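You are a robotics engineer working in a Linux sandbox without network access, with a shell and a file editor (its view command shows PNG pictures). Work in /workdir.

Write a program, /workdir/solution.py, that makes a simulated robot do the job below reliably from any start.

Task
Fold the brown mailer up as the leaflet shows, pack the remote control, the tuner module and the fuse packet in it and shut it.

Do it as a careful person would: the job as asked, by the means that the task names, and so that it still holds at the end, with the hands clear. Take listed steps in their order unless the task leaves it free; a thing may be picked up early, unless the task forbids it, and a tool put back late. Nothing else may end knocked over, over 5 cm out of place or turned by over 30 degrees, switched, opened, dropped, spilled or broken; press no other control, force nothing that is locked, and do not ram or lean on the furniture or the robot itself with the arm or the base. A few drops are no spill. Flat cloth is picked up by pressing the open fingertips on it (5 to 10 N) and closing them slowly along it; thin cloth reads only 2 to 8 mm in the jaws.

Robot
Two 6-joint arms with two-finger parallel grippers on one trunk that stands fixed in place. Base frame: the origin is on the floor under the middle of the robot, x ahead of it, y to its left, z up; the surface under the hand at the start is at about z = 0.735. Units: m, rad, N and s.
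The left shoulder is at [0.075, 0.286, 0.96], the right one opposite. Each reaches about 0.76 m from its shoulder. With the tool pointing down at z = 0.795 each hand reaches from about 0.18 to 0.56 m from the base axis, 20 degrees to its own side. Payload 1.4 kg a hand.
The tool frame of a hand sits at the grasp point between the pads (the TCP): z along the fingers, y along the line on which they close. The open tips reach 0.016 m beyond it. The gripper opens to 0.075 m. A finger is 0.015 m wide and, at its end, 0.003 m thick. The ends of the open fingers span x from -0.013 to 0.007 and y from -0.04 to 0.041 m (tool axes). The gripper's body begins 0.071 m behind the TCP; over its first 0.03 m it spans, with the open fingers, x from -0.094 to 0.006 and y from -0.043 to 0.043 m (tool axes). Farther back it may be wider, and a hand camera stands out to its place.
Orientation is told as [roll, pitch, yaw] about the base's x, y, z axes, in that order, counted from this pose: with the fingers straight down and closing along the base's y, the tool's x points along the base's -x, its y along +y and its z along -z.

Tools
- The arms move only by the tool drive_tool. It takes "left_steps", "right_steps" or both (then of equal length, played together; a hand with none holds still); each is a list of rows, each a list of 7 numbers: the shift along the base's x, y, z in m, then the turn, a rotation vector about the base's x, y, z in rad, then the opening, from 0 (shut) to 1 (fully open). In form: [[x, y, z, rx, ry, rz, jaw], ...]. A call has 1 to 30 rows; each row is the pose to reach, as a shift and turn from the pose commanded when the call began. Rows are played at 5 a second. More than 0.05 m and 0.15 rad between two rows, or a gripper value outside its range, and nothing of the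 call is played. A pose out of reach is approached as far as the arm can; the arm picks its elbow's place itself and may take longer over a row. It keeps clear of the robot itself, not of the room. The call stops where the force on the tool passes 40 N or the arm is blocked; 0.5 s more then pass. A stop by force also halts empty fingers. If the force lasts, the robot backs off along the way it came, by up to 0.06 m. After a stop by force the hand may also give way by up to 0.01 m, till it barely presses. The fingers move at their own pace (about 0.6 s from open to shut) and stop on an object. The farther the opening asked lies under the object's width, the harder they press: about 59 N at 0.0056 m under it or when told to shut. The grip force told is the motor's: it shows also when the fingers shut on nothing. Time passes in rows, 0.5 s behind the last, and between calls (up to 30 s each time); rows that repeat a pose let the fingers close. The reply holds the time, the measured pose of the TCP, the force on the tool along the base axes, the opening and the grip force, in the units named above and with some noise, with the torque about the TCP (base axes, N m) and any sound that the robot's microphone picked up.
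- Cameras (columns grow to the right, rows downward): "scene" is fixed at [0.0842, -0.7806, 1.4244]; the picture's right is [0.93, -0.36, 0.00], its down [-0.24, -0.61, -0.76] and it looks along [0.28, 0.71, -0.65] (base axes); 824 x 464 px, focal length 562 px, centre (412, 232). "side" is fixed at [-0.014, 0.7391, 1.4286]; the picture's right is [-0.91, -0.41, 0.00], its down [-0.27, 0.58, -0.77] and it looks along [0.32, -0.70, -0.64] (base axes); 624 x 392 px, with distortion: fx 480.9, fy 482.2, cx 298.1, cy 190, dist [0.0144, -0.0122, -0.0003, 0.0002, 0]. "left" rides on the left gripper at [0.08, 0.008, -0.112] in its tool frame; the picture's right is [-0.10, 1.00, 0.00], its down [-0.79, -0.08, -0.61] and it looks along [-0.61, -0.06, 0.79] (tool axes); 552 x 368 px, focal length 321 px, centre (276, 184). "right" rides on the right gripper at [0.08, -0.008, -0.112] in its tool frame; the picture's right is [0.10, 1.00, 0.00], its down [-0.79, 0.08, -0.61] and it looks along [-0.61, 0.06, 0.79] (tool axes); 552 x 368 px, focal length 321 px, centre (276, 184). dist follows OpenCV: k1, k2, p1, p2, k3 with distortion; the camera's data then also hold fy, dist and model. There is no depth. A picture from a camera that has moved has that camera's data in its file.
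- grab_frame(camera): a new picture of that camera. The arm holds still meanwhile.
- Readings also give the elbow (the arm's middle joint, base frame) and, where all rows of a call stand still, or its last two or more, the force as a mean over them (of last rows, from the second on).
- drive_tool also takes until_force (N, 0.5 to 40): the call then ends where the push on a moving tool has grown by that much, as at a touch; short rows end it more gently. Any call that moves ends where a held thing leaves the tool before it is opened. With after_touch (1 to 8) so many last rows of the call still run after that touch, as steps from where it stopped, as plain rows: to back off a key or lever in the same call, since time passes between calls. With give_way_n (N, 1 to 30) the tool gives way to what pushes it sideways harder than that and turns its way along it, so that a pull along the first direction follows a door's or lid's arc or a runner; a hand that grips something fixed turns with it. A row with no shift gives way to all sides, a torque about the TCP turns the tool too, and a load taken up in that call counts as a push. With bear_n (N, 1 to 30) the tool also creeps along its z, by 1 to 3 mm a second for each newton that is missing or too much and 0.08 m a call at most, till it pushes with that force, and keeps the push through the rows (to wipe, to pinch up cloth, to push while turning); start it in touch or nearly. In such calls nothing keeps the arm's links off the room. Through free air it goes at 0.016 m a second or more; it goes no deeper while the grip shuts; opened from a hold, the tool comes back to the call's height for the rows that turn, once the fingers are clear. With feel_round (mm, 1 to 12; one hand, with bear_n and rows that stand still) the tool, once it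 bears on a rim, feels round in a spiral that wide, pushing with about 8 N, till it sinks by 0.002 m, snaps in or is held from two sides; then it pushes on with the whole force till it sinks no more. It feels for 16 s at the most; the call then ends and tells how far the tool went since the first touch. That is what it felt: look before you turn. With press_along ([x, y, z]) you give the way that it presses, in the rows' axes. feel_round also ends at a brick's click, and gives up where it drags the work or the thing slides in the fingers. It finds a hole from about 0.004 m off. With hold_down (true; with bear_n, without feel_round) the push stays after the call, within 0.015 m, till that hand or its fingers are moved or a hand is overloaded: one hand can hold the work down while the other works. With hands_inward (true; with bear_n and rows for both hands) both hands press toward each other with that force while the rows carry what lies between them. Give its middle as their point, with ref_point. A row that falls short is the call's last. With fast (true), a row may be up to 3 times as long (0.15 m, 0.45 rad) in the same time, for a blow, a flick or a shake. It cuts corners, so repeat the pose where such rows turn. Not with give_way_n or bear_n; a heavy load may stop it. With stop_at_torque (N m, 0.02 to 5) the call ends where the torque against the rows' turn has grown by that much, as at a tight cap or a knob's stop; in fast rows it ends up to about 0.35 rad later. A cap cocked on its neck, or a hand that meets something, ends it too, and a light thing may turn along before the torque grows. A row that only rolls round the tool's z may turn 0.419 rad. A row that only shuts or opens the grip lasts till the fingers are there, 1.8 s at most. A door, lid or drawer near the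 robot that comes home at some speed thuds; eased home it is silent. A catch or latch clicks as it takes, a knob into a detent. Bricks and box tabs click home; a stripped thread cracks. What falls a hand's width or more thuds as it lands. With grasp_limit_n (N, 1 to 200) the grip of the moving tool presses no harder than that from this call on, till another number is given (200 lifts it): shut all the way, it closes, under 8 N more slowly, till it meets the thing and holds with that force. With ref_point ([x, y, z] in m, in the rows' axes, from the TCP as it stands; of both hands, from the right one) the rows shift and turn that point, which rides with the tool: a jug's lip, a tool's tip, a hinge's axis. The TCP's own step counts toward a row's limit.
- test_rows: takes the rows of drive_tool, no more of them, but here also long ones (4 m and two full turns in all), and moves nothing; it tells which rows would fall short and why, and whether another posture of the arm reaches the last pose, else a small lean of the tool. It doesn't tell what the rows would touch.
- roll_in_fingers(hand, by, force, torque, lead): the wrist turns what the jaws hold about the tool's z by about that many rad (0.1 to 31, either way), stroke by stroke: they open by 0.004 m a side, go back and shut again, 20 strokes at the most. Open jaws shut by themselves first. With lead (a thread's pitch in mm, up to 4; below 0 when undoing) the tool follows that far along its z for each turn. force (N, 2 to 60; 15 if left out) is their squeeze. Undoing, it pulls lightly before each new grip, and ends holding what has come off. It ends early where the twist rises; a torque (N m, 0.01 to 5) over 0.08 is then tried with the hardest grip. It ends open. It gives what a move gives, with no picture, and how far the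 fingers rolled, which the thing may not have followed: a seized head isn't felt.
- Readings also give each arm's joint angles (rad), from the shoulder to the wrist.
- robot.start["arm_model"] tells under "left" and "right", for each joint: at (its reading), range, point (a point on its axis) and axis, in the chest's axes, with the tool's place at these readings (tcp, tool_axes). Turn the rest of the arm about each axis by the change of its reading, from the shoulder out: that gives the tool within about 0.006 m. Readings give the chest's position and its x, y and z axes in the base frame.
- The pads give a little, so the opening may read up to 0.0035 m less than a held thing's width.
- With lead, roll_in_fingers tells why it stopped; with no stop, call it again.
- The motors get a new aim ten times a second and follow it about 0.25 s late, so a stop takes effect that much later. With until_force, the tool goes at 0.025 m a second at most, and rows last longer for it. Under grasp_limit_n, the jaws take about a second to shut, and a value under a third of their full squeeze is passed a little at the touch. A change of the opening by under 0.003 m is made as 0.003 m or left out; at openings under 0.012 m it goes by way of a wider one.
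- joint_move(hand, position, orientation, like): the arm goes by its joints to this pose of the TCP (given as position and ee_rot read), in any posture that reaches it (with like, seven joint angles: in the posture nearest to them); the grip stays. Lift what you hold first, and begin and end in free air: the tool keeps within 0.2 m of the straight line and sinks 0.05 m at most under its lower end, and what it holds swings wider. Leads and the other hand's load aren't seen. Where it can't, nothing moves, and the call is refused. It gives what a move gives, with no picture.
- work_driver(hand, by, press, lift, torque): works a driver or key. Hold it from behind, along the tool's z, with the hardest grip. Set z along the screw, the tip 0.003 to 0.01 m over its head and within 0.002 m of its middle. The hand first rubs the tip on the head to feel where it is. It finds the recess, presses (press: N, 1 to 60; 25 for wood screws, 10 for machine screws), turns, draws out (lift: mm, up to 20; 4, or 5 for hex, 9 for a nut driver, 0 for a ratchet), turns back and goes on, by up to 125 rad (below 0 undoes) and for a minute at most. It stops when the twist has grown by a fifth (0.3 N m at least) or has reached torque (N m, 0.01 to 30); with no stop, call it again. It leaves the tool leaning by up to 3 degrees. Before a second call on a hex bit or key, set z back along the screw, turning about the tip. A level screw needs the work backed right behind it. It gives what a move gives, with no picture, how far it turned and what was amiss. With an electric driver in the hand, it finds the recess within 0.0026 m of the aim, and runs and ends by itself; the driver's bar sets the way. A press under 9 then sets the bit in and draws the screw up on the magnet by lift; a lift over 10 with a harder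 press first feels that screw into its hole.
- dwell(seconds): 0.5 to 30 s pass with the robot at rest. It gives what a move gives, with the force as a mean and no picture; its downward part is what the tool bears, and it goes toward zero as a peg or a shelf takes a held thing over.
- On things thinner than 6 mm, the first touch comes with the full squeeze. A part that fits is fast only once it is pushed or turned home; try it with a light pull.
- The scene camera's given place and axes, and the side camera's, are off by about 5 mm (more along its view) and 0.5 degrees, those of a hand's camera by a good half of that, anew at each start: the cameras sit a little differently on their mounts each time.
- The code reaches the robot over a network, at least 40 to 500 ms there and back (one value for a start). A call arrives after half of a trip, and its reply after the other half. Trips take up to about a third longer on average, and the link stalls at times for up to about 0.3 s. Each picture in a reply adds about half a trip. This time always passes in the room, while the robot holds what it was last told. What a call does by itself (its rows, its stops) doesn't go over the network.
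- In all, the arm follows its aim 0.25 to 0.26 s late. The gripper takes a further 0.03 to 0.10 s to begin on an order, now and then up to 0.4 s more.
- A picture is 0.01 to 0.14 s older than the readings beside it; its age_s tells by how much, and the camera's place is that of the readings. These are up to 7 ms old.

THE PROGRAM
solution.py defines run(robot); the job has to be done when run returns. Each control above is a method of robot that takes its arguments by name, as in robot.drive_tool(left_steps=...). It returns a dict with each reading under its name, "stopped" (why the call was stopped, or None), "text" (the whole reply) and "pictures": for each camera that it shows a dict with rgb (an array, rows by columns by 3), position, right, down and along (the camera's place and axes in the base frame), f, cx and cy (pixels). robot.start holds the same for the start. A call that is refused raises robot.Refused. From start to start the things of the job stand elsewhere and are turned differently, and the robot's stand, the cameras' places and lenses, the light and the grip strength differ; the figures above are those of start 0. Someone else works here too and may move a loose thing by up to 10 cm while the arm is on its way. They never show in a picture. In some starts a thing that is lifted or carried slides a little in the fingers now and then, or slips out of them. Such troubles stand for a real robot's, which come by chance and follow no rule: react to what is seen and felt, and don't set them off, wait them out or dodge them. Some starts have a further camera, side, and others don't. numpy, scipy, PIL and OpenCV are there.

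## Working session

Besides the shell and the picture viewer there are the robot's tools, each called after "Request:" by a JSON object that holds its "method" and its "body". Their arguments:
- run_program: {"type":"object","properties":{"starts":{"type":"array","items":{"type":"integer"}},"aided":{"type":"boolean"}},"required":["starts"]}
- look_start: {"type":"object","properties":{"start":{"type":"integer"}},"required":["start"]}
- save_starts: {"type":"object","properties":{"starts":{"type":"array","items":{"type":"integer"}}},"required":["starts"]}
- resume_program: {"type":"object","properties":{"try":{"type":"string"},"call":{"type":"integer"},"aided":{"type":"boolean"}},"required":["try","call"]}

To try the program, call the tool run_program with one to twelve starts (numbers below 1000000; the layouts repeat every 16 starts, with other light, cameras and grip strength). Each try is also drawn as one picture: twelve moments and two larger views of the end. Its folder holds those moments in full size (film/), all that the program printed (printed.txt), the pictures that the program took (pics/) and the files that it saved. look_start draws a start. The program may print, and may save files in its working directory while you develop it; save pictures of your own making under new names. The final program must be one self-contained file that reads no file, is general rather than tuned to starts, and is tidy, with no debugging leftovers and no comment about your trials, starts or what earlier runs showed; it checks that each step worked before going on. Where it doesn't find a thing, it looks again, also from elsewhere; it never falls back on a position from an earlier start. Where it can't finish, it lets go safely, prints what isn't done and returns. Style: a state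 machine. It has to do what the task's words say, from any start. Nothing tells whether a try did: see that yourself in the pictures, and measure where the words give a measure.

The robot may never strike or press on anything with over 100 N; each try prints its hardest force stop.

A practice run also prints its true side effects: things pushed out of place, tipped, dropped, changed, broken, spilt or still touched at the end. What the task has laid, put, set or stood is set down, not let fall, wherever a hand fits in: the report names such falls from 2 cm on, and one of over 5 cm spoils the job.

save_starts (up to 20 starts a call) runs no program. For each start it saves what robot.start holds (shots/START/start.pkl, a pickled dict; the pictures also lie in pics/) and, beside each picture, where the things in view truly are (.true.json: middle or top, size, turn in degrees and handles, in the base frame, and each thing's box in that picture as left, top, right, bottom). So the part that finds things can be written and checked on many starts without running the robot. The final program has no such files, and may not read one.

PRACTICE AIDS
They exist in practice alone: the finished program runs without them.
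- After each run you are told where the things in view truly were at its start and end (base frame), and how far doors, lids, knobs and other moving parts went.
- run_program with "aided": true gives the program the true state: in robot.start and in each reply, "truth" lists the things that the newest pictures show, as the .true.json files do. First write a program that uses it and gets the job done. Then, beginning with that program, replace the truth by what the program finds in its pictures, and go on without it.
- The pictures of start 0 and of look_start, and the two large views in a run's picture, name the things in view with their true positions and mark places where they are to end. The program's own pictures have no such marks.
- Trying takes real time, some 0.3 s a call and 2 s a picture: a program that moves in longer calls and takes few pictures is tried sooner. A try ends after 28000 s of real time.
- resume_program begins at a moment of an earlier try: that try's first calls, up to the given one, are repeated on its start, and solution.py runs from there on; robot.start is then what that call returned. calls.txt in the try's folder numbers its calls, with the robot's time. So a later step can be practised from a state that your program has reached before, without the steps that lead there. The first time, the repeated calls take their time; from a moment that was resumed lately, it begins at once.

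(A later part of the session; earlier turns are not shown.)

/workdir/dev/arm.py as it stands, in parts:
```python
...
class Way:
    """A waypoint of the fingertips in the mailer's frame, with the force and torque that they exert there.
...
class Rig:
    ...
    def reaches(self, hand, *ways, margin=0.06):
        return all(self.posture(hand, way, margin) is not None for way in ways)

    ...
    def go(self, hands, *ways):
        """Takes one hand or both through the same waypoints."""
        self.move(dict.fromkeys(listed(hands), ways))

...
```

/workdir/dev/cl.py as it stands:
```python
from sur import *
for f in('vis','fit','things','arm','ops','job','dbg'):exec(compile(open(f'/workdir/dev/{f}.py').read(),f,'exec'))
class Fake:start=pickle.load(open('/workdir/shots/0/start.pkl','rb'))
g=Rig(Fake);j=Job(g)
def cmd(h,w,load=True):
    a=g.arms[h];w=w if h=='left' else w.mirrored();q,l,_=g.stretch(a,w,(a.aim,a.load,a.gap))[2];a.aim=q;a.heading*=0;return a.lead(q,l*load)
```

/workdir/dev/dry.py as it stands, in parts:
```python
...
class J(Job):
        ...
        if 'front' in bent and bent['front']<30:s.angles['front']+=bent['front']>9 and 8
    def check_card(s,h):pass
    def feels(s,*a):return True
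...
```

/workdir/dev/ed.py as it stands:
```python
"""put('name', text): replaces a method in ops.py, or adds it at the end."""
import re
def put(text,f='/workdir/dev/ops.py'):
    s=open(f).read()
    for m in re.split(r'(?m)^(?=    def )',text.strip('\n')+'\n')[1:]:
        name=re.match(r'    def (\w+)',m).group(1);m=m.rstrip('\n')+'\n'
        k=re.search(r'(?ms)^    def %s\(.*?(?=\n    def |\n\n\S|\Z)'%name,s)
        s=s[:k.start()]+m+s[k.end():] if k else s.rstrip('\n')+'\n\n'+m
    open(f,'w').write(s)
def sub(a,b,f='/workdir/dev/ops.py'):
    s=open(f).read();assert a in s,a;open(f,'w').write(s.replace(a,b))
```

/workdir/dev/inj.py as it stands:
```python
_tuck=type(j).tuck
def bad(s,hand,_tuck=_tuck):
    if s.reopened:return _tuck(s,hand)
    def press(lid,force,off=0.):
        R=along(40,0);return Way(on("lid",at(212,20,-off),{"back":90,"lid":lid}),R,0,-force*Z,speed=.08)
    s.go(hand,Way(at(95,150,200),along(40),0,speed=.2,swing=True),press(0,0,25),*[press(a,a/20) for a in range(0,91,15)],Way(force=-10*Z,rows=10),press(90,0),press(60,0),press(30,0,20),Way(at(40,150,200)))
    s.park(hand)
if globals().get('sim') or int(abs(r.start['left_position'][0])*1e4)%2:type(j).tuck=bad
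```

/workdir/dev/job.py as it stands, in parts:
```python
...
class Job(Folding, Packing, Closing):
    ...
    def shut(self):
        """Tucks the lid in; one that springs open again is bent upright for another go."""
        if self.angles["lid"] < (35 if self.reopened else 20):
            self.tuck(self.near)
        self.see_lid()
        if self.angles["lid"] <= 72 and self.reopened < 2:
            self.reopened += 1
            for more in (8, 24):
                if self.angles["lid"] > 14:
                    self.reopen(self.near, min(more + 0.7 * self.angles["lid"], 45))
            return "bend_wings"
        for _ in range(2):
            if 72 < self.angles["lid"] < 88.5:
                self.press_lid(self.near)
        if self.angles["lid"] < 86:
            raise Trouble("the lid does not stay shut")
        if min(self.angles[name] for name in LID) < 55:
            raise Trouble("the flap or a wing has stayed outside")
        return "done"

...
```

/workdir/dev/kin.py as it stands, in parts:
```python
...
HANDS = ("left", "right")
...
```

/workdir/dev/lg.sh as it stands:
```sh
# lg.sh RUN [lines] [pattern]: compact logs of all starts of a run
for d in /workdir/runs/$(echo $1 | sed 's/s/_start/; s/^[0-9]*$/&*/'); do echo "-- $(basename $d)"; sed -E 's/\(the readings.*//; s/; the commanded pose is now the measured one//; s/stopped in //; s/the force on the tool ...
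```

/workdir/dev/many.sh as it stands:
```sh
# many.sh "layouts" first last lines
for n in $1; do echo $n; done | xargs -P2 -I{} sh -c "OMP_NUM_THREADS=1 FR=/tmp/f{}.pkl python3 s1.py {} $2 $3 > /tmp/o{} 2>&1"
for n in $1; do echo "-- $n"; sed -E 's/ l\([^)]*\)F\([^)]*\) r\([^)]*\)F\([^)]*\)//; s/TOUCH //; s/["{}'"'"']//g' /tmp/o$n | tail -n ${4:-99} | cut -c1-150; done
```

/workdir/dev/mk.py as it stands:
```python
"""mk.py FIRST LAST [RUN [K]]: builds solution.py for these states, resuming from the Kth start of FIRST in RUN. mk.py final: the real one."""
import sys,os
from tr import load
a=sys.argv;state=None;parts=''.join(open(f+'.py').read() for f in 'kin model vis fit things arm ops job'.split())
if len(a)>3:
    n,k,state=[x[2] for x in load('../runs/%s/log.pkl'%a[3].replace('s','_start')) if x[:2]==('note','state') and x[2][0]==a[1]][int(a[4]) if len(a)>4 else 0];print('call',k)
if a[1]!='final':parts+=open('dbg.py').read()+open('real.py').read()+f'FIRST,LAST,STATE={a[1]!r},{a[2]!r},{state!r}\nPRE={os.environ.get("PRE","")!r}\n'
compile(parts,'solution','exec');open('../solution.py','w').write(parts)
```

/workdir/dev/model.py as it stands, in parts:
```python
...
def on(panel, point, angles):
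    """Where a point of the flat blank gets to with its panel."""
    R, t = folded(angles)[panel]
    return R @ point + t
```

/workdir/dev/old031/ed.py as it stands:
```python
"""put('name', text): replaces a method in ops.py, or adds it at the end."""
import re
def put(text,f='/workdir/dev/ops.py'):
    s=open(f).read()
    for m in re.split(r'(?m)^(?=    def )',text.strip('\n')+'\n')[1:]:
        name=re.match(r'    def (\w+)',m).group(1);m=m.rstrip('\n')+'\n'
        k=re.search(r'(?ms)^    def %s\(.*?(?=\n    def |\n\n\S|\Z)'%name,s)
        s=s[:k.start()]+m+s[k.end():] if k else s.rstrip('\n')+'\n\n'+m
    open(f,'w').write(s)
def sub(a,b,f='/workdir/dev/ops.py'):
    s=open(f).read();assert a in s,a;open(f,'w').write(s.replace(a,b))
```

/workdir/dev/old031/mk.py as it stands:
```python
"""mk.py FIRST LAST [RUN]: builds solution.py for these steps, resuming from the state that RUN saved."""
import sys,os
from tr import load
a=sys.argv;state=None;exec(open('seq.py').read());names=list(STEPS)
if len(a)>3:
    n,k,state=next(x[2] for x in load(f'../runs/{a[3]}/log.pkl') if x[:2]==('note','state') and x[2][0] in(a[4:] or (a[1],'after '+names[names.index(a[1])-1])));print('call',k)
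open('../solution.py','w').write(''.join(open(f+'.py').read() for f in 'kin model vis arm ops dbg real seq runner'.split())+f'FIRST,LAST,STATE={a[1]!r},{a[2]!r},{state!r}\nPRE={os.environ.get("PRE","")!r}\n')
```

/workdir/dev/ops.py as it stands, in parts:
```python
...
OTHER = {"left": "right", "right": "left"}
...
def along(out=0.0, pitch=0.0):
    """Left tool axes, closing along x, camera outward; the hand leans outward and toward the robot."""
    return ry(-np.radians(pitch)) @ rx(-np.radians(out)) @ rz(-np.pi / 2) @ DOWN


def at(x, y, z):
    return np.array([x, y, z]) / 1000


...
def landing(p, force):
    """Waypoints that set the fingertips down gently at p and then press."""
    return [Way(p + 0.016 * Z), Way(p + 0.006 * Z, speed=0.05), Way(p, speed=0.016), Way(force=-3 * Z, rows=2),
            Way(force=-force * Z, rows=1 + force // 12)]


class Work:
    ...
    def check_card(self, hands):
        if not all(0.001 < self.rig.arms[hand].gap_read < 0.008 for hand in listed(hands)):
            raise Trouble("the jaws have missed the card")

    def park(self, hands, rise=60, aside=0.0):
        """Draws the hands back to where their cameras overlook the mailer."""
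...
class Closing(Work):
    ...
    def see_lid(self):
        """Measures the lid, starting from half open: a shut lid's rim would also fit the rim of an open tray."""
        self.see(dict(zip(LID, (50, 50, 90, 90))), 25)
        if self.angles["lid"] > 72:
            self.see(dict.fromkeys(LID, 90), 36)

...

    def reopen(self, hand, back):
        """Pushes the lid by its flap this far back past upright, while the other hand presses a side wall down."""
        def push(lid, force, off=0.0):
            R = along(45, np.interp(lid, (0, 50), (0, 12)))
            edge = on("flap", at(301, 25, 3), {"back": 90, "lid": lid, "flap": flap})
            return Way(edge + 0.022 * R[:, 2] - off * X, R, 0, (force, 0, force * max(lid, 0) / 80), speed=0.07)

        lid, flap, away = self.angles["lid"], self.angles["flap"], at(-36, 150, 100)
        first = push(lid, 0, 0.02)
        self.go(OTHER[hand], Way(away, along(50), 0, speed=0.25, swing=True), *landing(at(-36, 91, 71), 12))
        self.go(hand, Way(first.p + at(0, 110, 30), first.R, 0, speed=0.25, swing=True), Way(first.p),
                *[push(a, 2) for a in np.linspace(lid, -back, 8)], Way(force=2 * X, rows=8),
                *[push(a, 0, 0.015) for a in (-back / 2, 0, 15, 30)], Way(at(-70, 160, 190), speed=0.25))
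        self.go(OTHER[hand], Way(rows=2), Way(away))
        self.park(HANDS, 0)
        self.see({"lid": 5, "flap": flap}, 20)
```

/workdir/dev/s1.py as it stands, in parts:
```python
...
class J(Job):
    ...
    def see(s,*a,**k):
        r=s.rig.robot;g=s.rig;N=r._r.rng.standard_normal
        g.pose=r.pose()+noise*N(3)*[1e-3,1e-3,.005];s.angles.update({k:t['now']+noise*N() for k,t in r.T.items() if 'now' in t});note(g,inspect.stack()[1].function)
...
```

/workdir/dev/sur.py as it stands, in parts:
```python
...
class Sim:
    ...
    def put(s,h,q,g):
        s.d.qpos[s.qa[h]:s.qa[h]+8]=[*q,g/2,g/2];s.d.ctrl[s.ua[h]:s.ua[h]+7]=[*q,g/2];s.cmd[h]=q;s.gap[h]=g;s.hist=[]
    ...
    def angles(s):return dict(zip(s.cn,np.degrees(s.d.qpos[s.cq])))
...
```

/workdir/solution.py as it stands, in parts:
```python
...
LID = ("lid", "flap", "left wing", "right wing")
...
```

```bash
cd /workdir/dev; python3 - <<'E'
from ed import *
put('''    def reopen(self, hand, back):
        """Pushes the lid by its flap this far back past upright, while the other hand presses a side wall down."""
        def push(lid, force=0.0, off=0.0):
            edge = on("flap", at(301, 25, 3), {"back": 90, "lid": lid, "flap": flap})
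            return Way(edge + 0.022 * R[:, 2] - off * X, R, 0, (force, 0, force * max(lid, 0) / 80), speed=0.07)

        start, flap, R, away = self.angles["lid"], self.angles["flap"], along(45, 12), at(-36, 150, 100)
        first = push(start, 0, 0.02).p
        self.go(OTHER[hand], Way(away, along(50), 0, speed=0.25, swing=True), *landing(at(-36, 91, 71), 12))
        self.go(hand, Way(first + at(0, 110, 30), R, 0, speed=0.25, swing=True), Way(first),
                *[push(a, 2) for a in np.linspace(start, -back, 12) if self.rig.reaches(hand, push(a))],
                Way(force=2 * X, rows=8), *[push(a, 0, 0.015) for a in (0, 15, 30)], Way(at(-70, 160, 190), speed=0.25))
        self.go(OTHER[hand], Way(rows=2), Way(away))
        self.park(HANDS, 0)
        self.see({"lid": 5, "flap": flap}, 20)
''')
E
PRE="$(cat inj.py)" timeout 550 sh many.sh "8 1" shut shut 2>&1 | tail -24; grep -n "def setbox" -A6 sur.py | cut -c1-200;  PRE="$(sed 's/    s.park(hand)$/    s.park(hand);sim.setbox({"flap":52});s.rig.robot.dwell(seconds=.5)/' inj.py)" timeout 550 sh many.sh "8 1" shut shut 2>&1 | tail -24
```

```text
-- 8
521 see_lid (397,1,-0) -0 lid=53 flap=-11
539 !  flap/left palm
545 reopen (397,1,-0) 0 lid=18 flap=-0
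568 reopen (397,1,-0) 0 lid=-14 flap=-11
587 crease_flap (400,4,-0) -0 lid=26 flap=62
592 tuck (400,4,-0) -0 lid=46 flap=123
605 see_lid (394,7,-0) 2 lid=89 flap=90
605 see_lid (394,7,-0) 2 
END done
-- 1
543 see_lid (392,-20,-0) 1 lid=53 flap=-11
560 !  flap/right palm
566 reopen (392,-21,-0) 0 lid=18 flap=1
590 reopen (392,-21,-0) 0 lid=-13 flap=-11
609 crease_flap (393,-22,-0) 1 lid=11 flap=73
613 tuck (393,-22,-0) 1 lid=28 flap=126
626 see_lid (389,-24,-0) -0 lid=81 flap=96
626 see_lid (389,-24,-0) -0 
636 press_lid (389,-24,-0) -0 
645 press_lid (389,-24,-0) -0 lid=85
TROUBLE []
shutting the lid: the lid does not stay shut
END shut
66:    def setbox(s,ang,rest=None,pose=None):
67-        for n,a in ang.items():
68-            i=s.cq[s.cn.index(n)];s.d.qpos[i]=np.radians(a);s.m.qpos_spring[i]=np.radians((rest or {}).get(n,a));s.peak[s.cn.index(n)]=.173+s.m.qpos_spring[i]/.55
69-        if pose is not None:s.d.qpos[:7]=[pose[0],pose[1],.746,np.cos(pose[2]/2),0,0,np.sin(pose[2]/2)]
70-    def q(s,h):return s.d.qpos[s.qa[h]:s.qa[h]+6].copy()
71-    def tick(s):
72-        m,d=s.m,s.d;s.hist=(s.hist+[(dict(s.cmd),dict(s.gap))])[-8:];c,g=s.hist[0]
-- 8
522 see_lid (397,1,-0) -0 lid=54 flap=53
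545 reopen (397,1,-0) 0 lid=-13 flap=-1
564 crease_flap (398,6,-0) 0 lid=25 flap=61
568 tuck (398,6,-0) 0 lid=45 flap=123
582 see_lid (393,8,-0) 2 lid=90 flap=90
582 see_lid (393,8,-0) 2 
END done
-- 1
543 see_lid (392,-20,-0) 1 lid=54 flap=53
566 reopen (392,-21,-0) 1 lid=-13 flap=-1
585 crease_flap (392,-22,-0) 1 lid=10 flap=73
590 tuck (392,-22,-0) 1 lid=25 flap=126
602 see_lid (388,-23,-0) -0 lid=81 flap=96
602 see_lid (388,-23,-0) -0 
612 press_lid (388,-23,-0) -0 
621 press_lid (388,-23,-0) -0 lid=85
TROUBLE []
shutting the lid: the lid does not stay shut
END shut
```

```bash
cd /workdir/dev; rm -f /tmp/st_{0,2,3,4,5,7,9,10,11,12,13,14,15}_*; PRE="$(sed 's/^if globals.*:type/type/' inj.py)" python3 mk.py shut shut 042s301 0
```

```text
call 334
```

Request:
{"method": "resume_program", "body": {"try": "042_start301", "call": 334, "aided": true}}

```text
start 301: the program ran to its end; ended at 628 s after 37 calls; force stops 0; side effects: none; picture: runs/043_start301/film.png
truly, at the start (base frame, m): brown mailer middle [0.361, -0.002, 0.747], turned -91.0 degrees; remote control middle [0.435, 0.416, 0.754], turned -142.0 degrees; brown mailer inside top [0.365, -0.002, 0.749], turned -91.0 degrees; tuner module middle [0.471, -0.368, 0.754], turned 106.0 degrees; fuse packet middle [0.304, -0.357, 0.754], turned 150.0 degrees; brown mailer right inner wall middle [0.359, -0.214, 0.747], turned to -0.0 degrees (shut 90.0, open 0.0); brown mailer left front ear middle [0.272, 0.119, 0.747], turned to -0.0 degrees (shut 90.0, open 0.0); brown mailer right wall top middle [0.359, -0.175, 0.747], turned to -0.0 degrees (shut 90.0, open 0.0); brown mailer front wall middle [0.269, -0.001, 0.747], turned to 0.0 degrees (shut 90.0, open 0.0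); brown mailer right outer wall middle [0.359, -0.136, 0.747], turned to 0.0 degrees (shut 90.0, open 0.0); brown mailer left outer wall middle [0.362, 0.132, 0.747], turned to 0.0 degrees (shut 90.0, open 0.0); brown mailer right front ear middle [0.269, -0.122, 0.747], turned to -0.0 degrees (shut 90.0, open 0.0); brown mailer left wall top middle [0.363, 0.17, 0.747], turned to -0.0 degrees (shut 90.0, open 0.0); brown mailer left inner wall middle [0.363, 0.209, 0.747], turned to -0.0 degrees (shut 90.0, open 0.0); brown mailer right back ear middle [0.45, -0.124, 0.747], turned to 0.0 degrees (shut 90.0, open 0.0); brown mailer left back ear middle [0.453, 0.117, 0.747], turned to 0.0 degrees (shut 90.0, open 0.0)
truly, at the end (base frame, m): brown mailer middle [0.397, 0.008, 0.747], turned -89.0 degrees; brown mailer right wall top middle [0.398, -0.087, 0.818], turned to 90.5 degrees (shut 90.0, open 0.0); brown mailer left wall top middle [0.396, 0.103, 0.819], turned to 88.7 degrees (shut 90.0, open 0.0); brown mailer right outer wall middle [0.398, -0.09, 0.783], turned to 89.6 degrees (shut 90.0, open 0.0); brown mailer right inner wall middle [0.398, -0.083, 0.783], turned to 88.9 degrees (shut 90.0, open 0.0); brown mailer left outer wall middle [0.396, 0.107, 0.783], turned to 89.6 degrees (shut 90.0, open 0.0); brown mailer left lid wing middle [0.397, 0.094, 0.79], turned to 92.6 degrees (shut 90.0, open 0.0); brown mailer left inner wall middle [0.396, 0.099, 0.784], turned to 90.7 degrees (shut 90.0, open 0.0); brown mailer lid middle [0.397, 0.008, 0.816], turned to 91.4 degrees (shut 90.0, open 0.0); brown mailer front wall middle [0.34, 0.007, 0.783], turned to 89.3 degrees (shut 90.0, open 0.0); brown mailer back wall middle [0.453, 0.009, 0.783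], turned to 91.0 degrees (shut 90.0, open 0.0); black work board middle [0.441, -0.003, 0.74], turned -91.0 degrees
truly, parts that move: brown mailer right inner wall turns from 90 (shut) to 0 (open) degrees: -0 at the start, -0 to 124 on the way, 88.9 at the end; brown mailer left front ear turns from 90 (shut) to 0 (open) degrees: -0 at the start, -1.2 to 172 on the way, 89.5 at the end; brown mailer right wall top turns from 90 (shut) to 0 (open) degrees: -0 at the start, -0 to 91.8 on the way, 90.5 at the end; brown mailer front wall turns from 90 (shut) to 0 (open) degrees: 0 at the start, 0 to 134.9 on the way, 89.3 at the end; brown mailer right outer wall turns from 90 (shut) to 0 (open) degrees: 0 at the start, 0 to 90.4 on the way, 89.6 at the end; brown mailer left outer wall turns from 90 (shut) to 0 (open) degrees: 0 at the start, 0 to 90.3 on the way, 89.6 at the end; brown mailer right front ear turns from 90 (shut) to 0 (open) degrees: -0 at the start, -1.2 to 171.5 on the way, 89.5 at the end; brown mailer left wall top turns from 90 (shut) to 0 (open) degrees: -0 at the start, -0 to 90.7 on the way, 88.7 at the end
```

```bash
cd /workdir/dev; cat ../runs/043_start301/log.txt | cut -c1-120; python3 sm.py 042 | cut -c1-210; python3 sm.py 041 | cut -c1-190
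```

```text
558 == shut 334
576 see_lid (393,1,2) lid=50 ?rw+31
601 reopen (393,1,2) lid=-5 ?rw+30
601 == bend_wings 353
601 == bend_flap 353
601 == shut 353
608 tuck (393,1,2) lid=9 flap=126 ?rw+29
624 see_lid (394,1,2) lid=91 flap=88 q0.63 ?lid+24 ?rw-5
628 see_lid (394,1,2)  q0.65 ?lw-25 ?rw-15
628 END done
300 S be4 ps2 fw 10/24 > 76 fe 96,94 rb 44,77,96,75 ts 99 52 top 90,91 w 51,93/93,93 fl 0,65 tk  sl 51,51/47,65/47,65/47,65 pl0 T4 F0 q  shut
301 S be4 ps2 fw 6/24 > 76 fe 92,94 rb 88,74,92,75 ts 79 45 top 90,91 w 52,92/93,92 fl 0,38/0,50 tk  sl 50,50/46,65/46,65/46,65 pl0 T4 F0 q  shut
302 S be5 ps2 fw 5/21 > 76 fe 93,95 rb 41,74,93,87 ts 86 45 top 90,90 w  fl  tk  sl  pl0 T4 F0 q 0.13 pack
303 S be5 ps2 fw 13/31 > 76 fe 92,98 rb 43,76,73,98 ts 92 47 top 90,90 w 92,52/92,93 fl 0,62 tk  sl 51,48/48,61/48,61/48,61 pl0 T5 F0 q 0.67 shut
304 S be4 ps2 fw 7/23 > 76 fe 92,92 rb 42,71,92,77 ts 84 46 top 90,91 w 50,94/92,94 fl 0,61 tk 7,125 sl 91,88/91,88 pl0 T0 F0 q 0.59 done
305 S be5 ps2 fw 10/29 > 76 fe 92,94 rb 43,71,92,88 ts 96 46 top 90,90 w 50,91/93,91 fl 0,52 tk  sl 50,52/46,66/46,66/46,66 pl0 T4 F0 q  shut
306 S be5 ps3 fw 14/32 > 76 fe 93,93 rb 39,70,93,84 ts 109 55 top 90,91 w 50,94/94,94 fl 0,52 tk  sl 51,52/44,67/40,67/40,67 pl0 T4 F0 q  shut
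307 S be5 ps2 fw 3/18/25 > 76 fe 92,93 rb 30,71,84,93 ts 93 44 top 90,90 w 94,52/94,92 fl 0,50 tk 8,125 sl 15,58/15,58/91,88/91,88 pl0 T0 F0 q 0.21 done
308 S be4 ps2 fw 6/22 > 76 fe 96,96 rb 45,75,96,80 ts 86 47 top 90,91 w 53,92/88,92 fl 0,52 tk  sl 50,52/45,66/45,66/45,66 pl0 T4 F0 q  shut
309 S be4 ps2 fw 10/27 > 76 fe 93,96 rb 89,76,93,77 ts 88 51 top 89,90 w 50,93/93,93 fl 0,52 tk  sl 51,52/46,68/46,68/46,68 pl0 T4 F0 q  shut
310 S be4 ps2 fw 5/21/29 > 76 fe 92,94 rb 35,68,92,86 ts 81 46 top 90,91 w 52,93/94,93 fl 0,66 tk 4,127 sl 91,88/91,88 pl0 T0 F0 q 0.65 done
311 S be4 ps3 fw 8/29 > 76 fe 93,92 rb 89,76,93,72 ts 83 47 top 90,91 w 50,94/93,94 fl 0,45/0,48 tk 5,128 sl 91,88/91,88 pl0 T0 F0 q 0.62 done
209 S be5 ps3 fw 11/31 > 77 fe 95,96 rb 44,74,95,84 ts 119 53 top 90,90 w 52,93/94,93 fl 0,69 tk  sl  pl0 T1 F0 q  done
216 S be4 ps2 fw 7/24 > 76 fe 92,92 rb 87,76,72,92 ts 82 45 top 91,89 w 90,51/90,92 fl 0,59 tk 7,125/91,88 sl  pl0 T0 F0 q  done
217 S be4 ps2 fw 10/27 > 76 fe 96,95 rb 89,71,96,75 ts 93 50 top 89,91 w 51,94/93,94 fl 0,53 tk 4,130/91,88 sl  pl0 T1 F1 q  done
218 S be4 ps2 fw 10/29 > 76 fe 92,92 rb 89,72,92,76 ts 82 46 top 90,91 w 52,92/93,92 fl 0,56 tk  sl  pl0 T2 F0 q 0.23 done
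219 S be4 ps2 fw 10/27 > 76 fe 94,93 rb 39,76,94,93 ts 81 50 top 90,91 w 50,93/94,93 fl 0,61 tk 7,123/91,88 sl  pl0 T0 F0 q 0.31 done
225 S be5 ps3 fw 9/29 > 77 fe 94,95 rb 43,76,94,87 ts 93 52 top 90,90 w 52,92/94,92 fl 0,64 tk  sl  pl0 T0 F0 q  done
226 S be5 ps3 fw 12/32 > 76 fe 94,95 rb 39,72,94,89 ts 100 63 top 90,91 w 51,95/93,95 fl 0,58 tk  sl  pl0 T0 F0 q 0.63 done
227 S be4 ps3 fw 0/19/27 > 76 fe 95,94 rb 30,77,79,94 ts 101 46 top 91,92 w 94,51/94,93 fl 0,50 tk  sl  pl0 T0 F0 q 0.65 done
230 S be4 ps3 fw 4/22 > 76 fe 96,92 rb 41,74,96,88 ts 81 42 top 91,91 w 54,96/92,96 fl 0,49 tk  sl  pl0 T0 F0 q 0.65 done
238 S be5 ps3 fw 7/22 > 76 fe 93,94 rb 41,73,93,83 ts 93 50 top 90,90 w 51,94/93,94 fl 0,61 tk 6,125/91,88 sl  pl0 T0 F0 q  done
```

```bash
cd /workdir/dev; grep TROUBLE ../runs/042_start303/log.txt | head -1 | cut -c1-160; python3 - <<'E'
from ed import *
sub('self.see({"lid": 5, "flap": flap}, 20)','self.see(dict(zip(LID, (5, flap, 92, 92))), 20)')
sub('for name in LID) < 55','for name in LID) < 45','job.py')
E
python3 mk.py final; awk 'length>120' ../solution.py; python3 dry.py 4 3 | cut -c1-170; sh lg.sh 041s209 40 | sed -n '/release/,/crease_wings/p' | cut -c1-140; sh lg.sh 041s217 99 | grep -A9 -B3 TROUBLE | cut -c1-140;  grep "its limit" ../runs/041_start217/log.txt | cut -c1-140
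```

```text
462 TROUBLE packing the three things: the remote control is not squarely in the jaws ['pack', 'carry_in', 'check_held']
HAND_BALLS = 1e-3 * np.array([(0, 1, 8, 8), (-5, 2, -16, 13), (-17, 6, -48, 22), (-10, 40, -82, 24), (-72, 28, -84, 24)])
('crease_wings', 'limit J6') {2: 2, 14: 2}
('flatten_wing', 'limit J4') {0: 1, 1: 1, 3: 1, 4: 1, 5: 1, 6: 1, 8: 1, 10: 1, 12: 1, 13: 1, 15: 1}
('lock_side', 'arms') {8: 2, 11: 2}
('overfold_front', 'body') {0: 1, 4: 1, 6: 2}
('park', 'limit J4') {3: 1, 4: 1, 5: 1, 6: 1, 8: 1, 10: 1, 15: 1}
('pry', 'arms') {2: 1, 7: 2, 8: 1, 9: 1, 14: 1}
('pry', 'body') {0: 18, 4: 11, 6: 15, 8: 5, 11: 5, 13: 2}
('release', 'arms') {6: 1, 8: 1, 11: 1}
('shut', 'the lid does not stay shut[ 0.4  -0.02  0.  ]') {1: 4, 2: 4, 14: 4}
('shut', 'the lid does not stay shut[ 0.41  -0.001  0.   ]') {6: 1}
('shut', 'the lid does not stay shut[ 0.41  -0.004  0.   ]') {6: 1}
('shut', 'the lid does not stay shut[ 0.41  -0.005  0.   ]') {6: 1}
('shut', 'the lid does not stay shut[0.4  0.02 0.  ]') {3: 4}
('shut', 'the lid does not stay shut[0.41  0.008 0.   ]') {15: 1}
('shut', 'the lid does not stay shut[0.41 0.   0.  ]') {0: 4, 4: 4, 5: 4, 6: 1, 7: 4, 8: 4, 9: 4, 10: 4, 11: 4, 12: 4, 13: 4, 15: 3}
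('take_flap', 'limit J4') {0: 2, 1: 2, 3: 2, 4: 2, 5: 1, 6: 2, 8: 2, 10: 2, 12: 2, 13: 1, 15: 1}
('tuck', 'limit J4') {3: 1, 6: 1}
549 release (410,-69,1) lfe=90 lo=90 lt=90 li=89
568 find remo 0.56 (-2,1)1 at(-1,286)
578 find remo 0.11 (-3,-0)1 at(-2,285)
583 ! row 15 (left hand): left
584 TROUBLE packing the three things: the remote control is not squarely in the jaws ['pack', 'pick', 'check_held']
598 find remo 0.56 (-2,-0)1 at(-2,285)
608 find remo 0.11 (-2,-1)-1 at(-1,284)
635 find remo 0.07 (-0,-4)2 at(7,-3)
635 find tune 0.56 (-2,-2)0 at(179,-322)
656 find tune 0.11 (-1,-4)-1 at(84,-304)
662 find tune 0.11 (-3,-4)0 at(82,-304)
688 find tune 0.07 (0,-7)-1 at(5,-4)
688 find fuse 0.56 (2,2)0 at(17,-440)
702 find fuse 0.11 (-3,-2)0 at(13,-445)
728 find fuse 0.07 (0,-4)0 at(5,-7)
761 crease_wings (393,-22,1) rw=52 lw=52
474 find tune 0.56 (-6,3)0 at(213,-250)
485 find tune 0.11 (-7,3)0 at(213,-250)
492 ! row 6 (right hand): left
496 TROUBLE packing the three things: the tuner module is not squarely in the jaws ['pack', 'carry_in', 'check_held']
507 find tune 0.56 (-5,2)-0 at(206,-250)
516 find tune 0.11 (-7,2)-0 at(204,-250)
541 find tune 0.07 (-2,-8)-3 at(5,-6)
541 find fuse 0.56 (-0,3)-1 at(142,-437)
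550 find fuse 0.11 (-1,-4)0 at(141,-444)
582 find fuse 0.07 (-1,-5)-4 at(6,-11)
611 crease_wings (404,-2,0) rw=51 lw=51
637 flatten_wing (402,-2,1) rw=94
663 flatten_wing (401,-2,1) lw=93
317 ! stopped in row 2 (right hand): the force on the tool passed its limit at 40 N (the readings are from after the stop); the commanded po
```

```bash
cd /workdir/dev; python3 - <<'E'
from ed import *
sub("HAND_BALLS = 1e-3 * np.array([(0, 1, 8, 8), (-5, 2, -16, 13), (-17, 6, -48, 22), (-10, 40, -82, 24), (-72, 28, -84, 24)])","HAND_BALLS = 1e-3 * np.array([(0, 1, 8, 8), (-5, 2, -16, 13), (-17, 6, -48, 22), (-9, 40, -82, 24), (-72, 28, -84, 24)])",'arm.py')
sub("    def check_card(s,h):pass","    def see_lid(s):s.angles.update(dict(zip(LID,(90,90,90,90) if s.reopened else (50,55,92,92))))\n    def check_card(s,h):pass",'dry.py')
E
python3 dry.py 3 5 | grep -v "limit\|'arms'\|'body'" | cut -c1-170; python3 dp.py 4 7 | cut -c1-200; python3 mk.py final; awk 'length>120' ../solution.py; python3 -m pyflakes ../solution.py 2>&1 | head -3; mkdir -p old044; cp kin.py model.py vis.py fit.py things.py arm.py ops.py job.py old044/
```

```text
192 picks
python3.13: No module named pyflakes
```

Request:
{"method": "run_program", "body": {"starts": [312,313,314,315,316,317,318,319,321,322,323,326]}}

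```text
start 312: the program ran to its end; ended at 599 s after 404 calls; force stops 0; side effects: none; picture: runs/044_start312/film.png
truly, at the start (base frame, m): brown mailer middle [0.36, 0.005, 0.747], turned -90.0 degrees; remote control middle [0.419, 0.387, 0.754], turned -159.0 degrees; brown mailer inside top [0.364, 0.005, 0.749], turned -90.0 degrees; tuner module middle [0.575, -0.282, 0.754], turned 179.0 degrees; fuse packet middle [0.358, -0.346, 0.754], turned -142.0 degrees; brown mailer right front ear middle [0.271, -0.116, 0.747], turned to -0.0 degrees (shut 90.0, open 0.0); brown mailer left front ear middle [0.269, 0.124, 0.747], turned to -0.0 degrees (shut 90.0, open 0.0); brown mailer right wall top middle [0.362, -0.168, 0.747], turned to -0.0 degrees (shut 90.0, open 0.0); brown mailer right outer wall middle [0.361, -0.129, 0.747], turned to 0.0 degrees (shut 90.0, open 0.0); brown mailer front wall middle [0.269, 0.004, 0.747], turned to 0.0 degrees (shut 90.0, open 0.0); brown mailer right inner wall middle [0.362, -0.206, 0.747], turned to -0.0 degrees (shut 90.0, open 0.0); brown mailer left outer wall middle [0.359, 0.139, 0.747], turned to 0.0 degrees (shut 90.0, open 0.0); brown mailer left wall top middle [0.359, 0.178, 0.747], turned to -0.0 degrees (shut 90.0, open 0.0); brown mailer right back ear middle [0.452, -0.115, 0.747], turned to 0.0 degrees (shut 90.0, open 0.0); brown mailer left inner wall middle [0.359, 0.216, 0.747], turned to -0.0 degrees (shut 90.0, open 0.0); brown mailer left back ear middle [0.45, 0.125, 0.747], turned to 0.0 degrees (shut 90.0, open 0.0)
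truly, at the end (base frame, m): brown mailer middle [0.409, -0.005, 0.747], turned -88.0 degrees; remote control middle [0.414, -0.002, 0.757], turned -179.0 degrees; brown mailer inside top [0.413, -0.005, 0.749], turned -88.0 degrees; tuner module middle [0.413, -0.007, 0.773], turned 1.0 degrees; fuse packet middle [0.385, -0.342, 0.766], turned 24.0 degrees; brown mailer right lid wing middle [0.471, -0.117, 0.873], turned to 0.1 degrees (shut 90.0, open 0.0); brown mailer left lid wing middle [0.463, 0.11, 0.873], turned to -0.3 degrees (shut 90.0, open 0.0); brown mailer right wall top middle [0.413, -0.1, 0.819], turned to 89.8 degrees (shut 90.0, open 0.0); brown mailer left wall top middle [0.406, 0.09, 0.818], turned to 91.0 degrees (shut 90.0, open 0.0); brown mailer right outer wall middle [0.413, -0.104, 0.783], turned to 89.6 degrees (shut 90.0, open 0.0); brown mailer left outer wall middle [0.406, 0.093, 0.783], turned to 89.6 degrees (shut 90.0, open 0.0); brown mailer right inner wall middle [0.413, -0.096, 0.784], turned to 89.7 degrees (shut 90.0, open 0.0); brown mailer left inner wall middle [0.406, 0.086, 0.783], turned to 88.5 degrees (shut 90.0, open 0.0); brown mailer left back ear middle [0.438, 0.091, 0.782], turned to 89.5 degrees (shut 90.0, open 0.0); brown mailer tuck flap middle [0.468, -0.003, 0.96], turned to 0.0 degrees (shut 90.0, open 0.0); brown mailer lid middle [0.467, -0.003, 0.873], turned to -0.2 degrees (shut 90.0, open 0.0)
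truly, parts that move: brown mailer right front ear turns from 90 (shut) to 0 (open) degrees: -0 at the start, -1.4 to 172 on the way, 89.5 at the end; brown mailer left front ear turns from 90 (shut) to 0 (open) degrees: -0 at the start, -1.4 to 172 on the way, 89.5 at the end; brown mailer right wall top turns from 90 (shut) to 0 (open) degrees: -0 at the start, -0 to 90.5 on the way, 89.8 at the end; brown mailer right outer wall turns from 90 (shut) to 0 (open) degrees: 0 at the start, 0 to 90.4 on the way, 89.6 at the end; brown mailer front wall turns from 90 (shut) to 0 (open) degrees: 0 at the start, 0 to 135.2 on the way, 89.2 at the end; brown mailer right inner wall turns from 90 (shut) to 0 (open) degrees: -0 at the start, -0 to 124.1 on the way, 89.7 at the end; brown mailer left outer wall turns from 90 (shut) to 0 (open) degrees: 0 at the start, 0 to 90.4 on the way, 89.6 at the end; brown mailer left wall top turns from 90 (shut) to 0 (open) degrees: -0 at the start, -0 to 91.1 on the way, 91 at the end
packing the three things: the fuse packet is not squarely in the jaws
packing the three things: the fuse packet is seen neither in the tray nor within reach
packing the three things: the fuse packet is seen neither in the tray nor within reach
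packing the three things: the fuse packet is seen neither in the tray nor within reach
Not done: packing the three things; bending the lid's wings; bending the tuck flap; shutting the lid

start 313: the program ran to its end; ended at 613 s after 327 calls; force stops 0; side effects: none; picture: runs/044_start313/film.png
truly, at the start (base frame, m): brown mailer middle [0.417, -0.02, 0.747], turned -90.0 degrees; remote control middle [0.446, 0.368, 0.754], turned -163.0 degrees; brown mailer inside top [0.421, -0.02, 0.749], turned -90.0 degrees; tuner module middle [0.62, -0.247, 0.754], turned -112.0 degrees; fuse packet middle [0.543, -0.434, 0.754], turned 12.0 degrees; brown mailer left front ear middle [0.326, 0.1, 0.747], turned to -0.0 degrees (shut 90.0, open 0.0); brown mailer right front ear middle [0.326, -0.14, 0.747], turned to -0.0 degrees (shut 90.0, open 0.0); brown mailer right inner wall middle [0.417, -0.231, 0.747], turned to -0.0 degrees (shut 90.0, open 0.0); brown mailer right wall top middle [0.417, -0.193, 0.747], turned to -0.0 degrees (shut 90.0, open 0.0); brown mailer left outer wall middle [0.417, 0.114, 0.747], turned to 0.0 degrees (shut 90.0, open 0.0); brown mailer right outer wall middle [0.417, -0.154, 0.747], turned to 0.0 degrees (shut 90.0, open 0.0); brown mailer left wall top middle [0.417, 0.153, 0.747], turned to -0.0 degrees (shut 90.0, open 0.0); brown mailer front wall middle [0.325, -0.02, 0.747], turned to 0.0 degrees (shut 90.0, open 0.0); brown mailer left inner wall middle [0.417, 0.191, 0.747], turned to -0.0 degrees (shut 90.0, open 0.0); brown mailer left back ear middle [0.508, 0.1, 0.747], turned to 0.0 degrees (shut 90.0, open 0.0); brown mailer right back ear middle [0.508, -0.14, 0.747], turned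 to 0.0 degrees (shut 90.0, open 0.0)
truly, at the end (base frame, m): brown mailer middle [0.398, -0.015, 0.747], turned -87.0 degrees; brown mailer right wall top middle [0.403, -0.11, 0.819], turned to 89.4 degrees (shut 90.0, open 0.0); brown mailer left wall top middle [0.394, 0.08, 0.819], turned to 88.6 degrees (shut 90.0, open 0.0); brown mailer right outer wall middle [0.403, -0.113, 0.783], turned to 89.6 degrees (shut 90.0, open 0.0); brown mailer left outer wall middle [0.394, 0.083, 0.783], turned to 89.6 degrees (shut 90.0, open 0.0); brown mailer right inner wall middle [0.402, -0.106, 0.784], turned to 90.0 degrees (shut 90.0, open 0.0); brown mailer left inner wall middle [0.394, 0.076, 0.784], turned to 90.8 degrees (shut 90.0, open 0.0); brown mailer left lid wing middle [0.396, 0.07, 0.79], turned to 93.9 degrees (shut 90.0, open 0.0); brown mailer lid middle [0.398, -0.015, 0.816], turned to 91.3 degrees (shut 90.0, open 0.0); brown mailer front wall middle [0.341, -0.018, 0.783], turned to 89.3 degrees (shut 90.0, open 0.0); brown mailer back wall middle [0.454, -0.012, 0.783], turned to 91.1 degrees (shut 90.0, open 0.0); black work board middle [0.497, -0.02, 0.74], turned -90.0 degrees
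truly, parts that move: brown mailer left front ear turns from 90 (shut) to 0 (open) degrees: -0 at the start, -1.1 to 171.6 on the way, 89.5 at the end; brown mailer right front ear turns from 90 (shut) to 0 (open) degrees: -0 at the start, -1.1 to 172 on the way, 89.5 at the end; brown mailer right inner wall turns from 90 (shut) to 0 (open) degrees: -0 at the start, -0 to 123.7 on the way, 90 at the end; brown mailer right wall top turns from 90 (shut) to 0 (open) degrees: -0 at the start, -0 to 91.3 on the way, 89.4 at the end; brown mailer left outer wall turns from 90 (shut) to 0 (open) degrees: 0 at the start, 0 to 90.4 on the way, 89.6 at the end; brown mailer right outer wall turns from 90 (shut) to 0 (open) degrees: 0 at the start, 0 to 90.4 on the way, 89.6 at the end; brown mailer left wall top turns from 90 (shut) to 0 (open) degrees: -0 at the start, -0.1 to 90.4 on the way, 88.6 at the end; brown mailer front wall turns from 90 (shut) to 0 (open) degrees: 0 at the start, 0 to 135 on the way, 89.3 at the end

start 314: the program ran to its end; ended at 561 s after 321 calls; force stops 0; side effects: none; picture: runs/044_start314/film.png
truly, at the start (base frame, m): brown mailer middle [0.461, -0.034, 0.747], turned -90.0 degrees; remote control middle [0.477, 0.343, 0.754], turned 27.0 degrees; brown mailer inside top [0.465, -0.034, 0.749], turned -90.0 degrees; tuner module middle [0.625, -0.382, 0.754], turned 97.0 degrees; fuse packet middle [0.419, -0.42, 0.754], turned -88.0 degrees; brown mailer left front ear middle [0.37, 0.086, 0.747], turned to -0.0 degrees (shut 90.0, open 0.0); brown mailer right front ear middle [0.37, -0.154, 0.747], turned to -0.0 degrees (shut 90.0, open 0.0); brown mailer right inner wall middle [0.461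, -0.245, 0.747], turned to -0.0 degrees (shut 90.0, open 0.0); brown mailer right wall top middle [0.461, -0.207, 0.747], turned to -0.0 degrees (shut 90.0, open 0.0); brown mailer front wall middle [0.369, -0.034, 0.747], turned to 0.0 degrees (shut 90.0, open 0.0); brown mailer left outer wall middle [0.461, 0.1, 0.747], turned to 0.0 degrees (shut 90.0, open 0.0); brown mailer left wall top middle [0.461, 0.139, 0.747], turned to -0.0 degrees (shut 90.0, open 0.0); brown mailer right outer wall middle [0.461, -0.168, 0.747], turned to 0.0 degrees (shut 90.0, open 0.0); brown mailer left inner wall middle [0.461, 0.177, 0.747], turned to -0.0 degrees (shut 90.0, open 0.0); brown mailer left back ear middle [0.551, 0.086, 0.747], turned to 0.0 degrees (shut 90.0, open 0.0); brown mailer right back ear middle [0.551, -0.154, 0.747], turned to 0.0 degrees (shut 90.0, open 0.0)
truly, at the end (base frame, m): brown mailer middle [0.401, -0.015, 0.747], turned -92.0 degrees; brown mailer right wall top middle [0.398, -0.111, 0.819], turned to 89.9 degrees (shut 90.0, open 0.0); brown mailer left wall top middle [0.404, 0.08, 0.819], turned to 89.0 degrees (shut 90.0, open 0.0); brown mailer right outer wall middle [0.398, -0.114, 0.783], turned to 89.6 degrees (shut 90.0, open 0.0); brown mailer left outer wall middle [0.404, 0.083, 0.783], turned to 89.6 degrees (shut 90.0, open 0.0); brown mailer right inner wall middle [0.398, -0.107, 0.784], turned to 89.5 degrees (shut 90.0, open 0.0); brown mailer right lid wing middle [0.4, -0.101, 0.79], turned to 92.7 degrees (shut 90.0, open 0.0); brown mailer left inner wall middle [0.404, 0.076, 0.784], turned to 90.4 degrees (shut 90.0, open 0.0); brown mailer lid middle [0.401, -0.015, 0.816], turned to 91.4 degrees (shut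 90.0, open 0.0); brown mailer front wall middle [0.344, -0.014, 0.783], turned to 89.3 degrees (shut 90.0, open 0.0); brown mailer back wall middle [0.457, -0.017, 0.783], turned to 91.1 degrees (shut 90.0, open 0.0); black work board middle [0.541, -0.034, 0.74], turned -90.0 degrees
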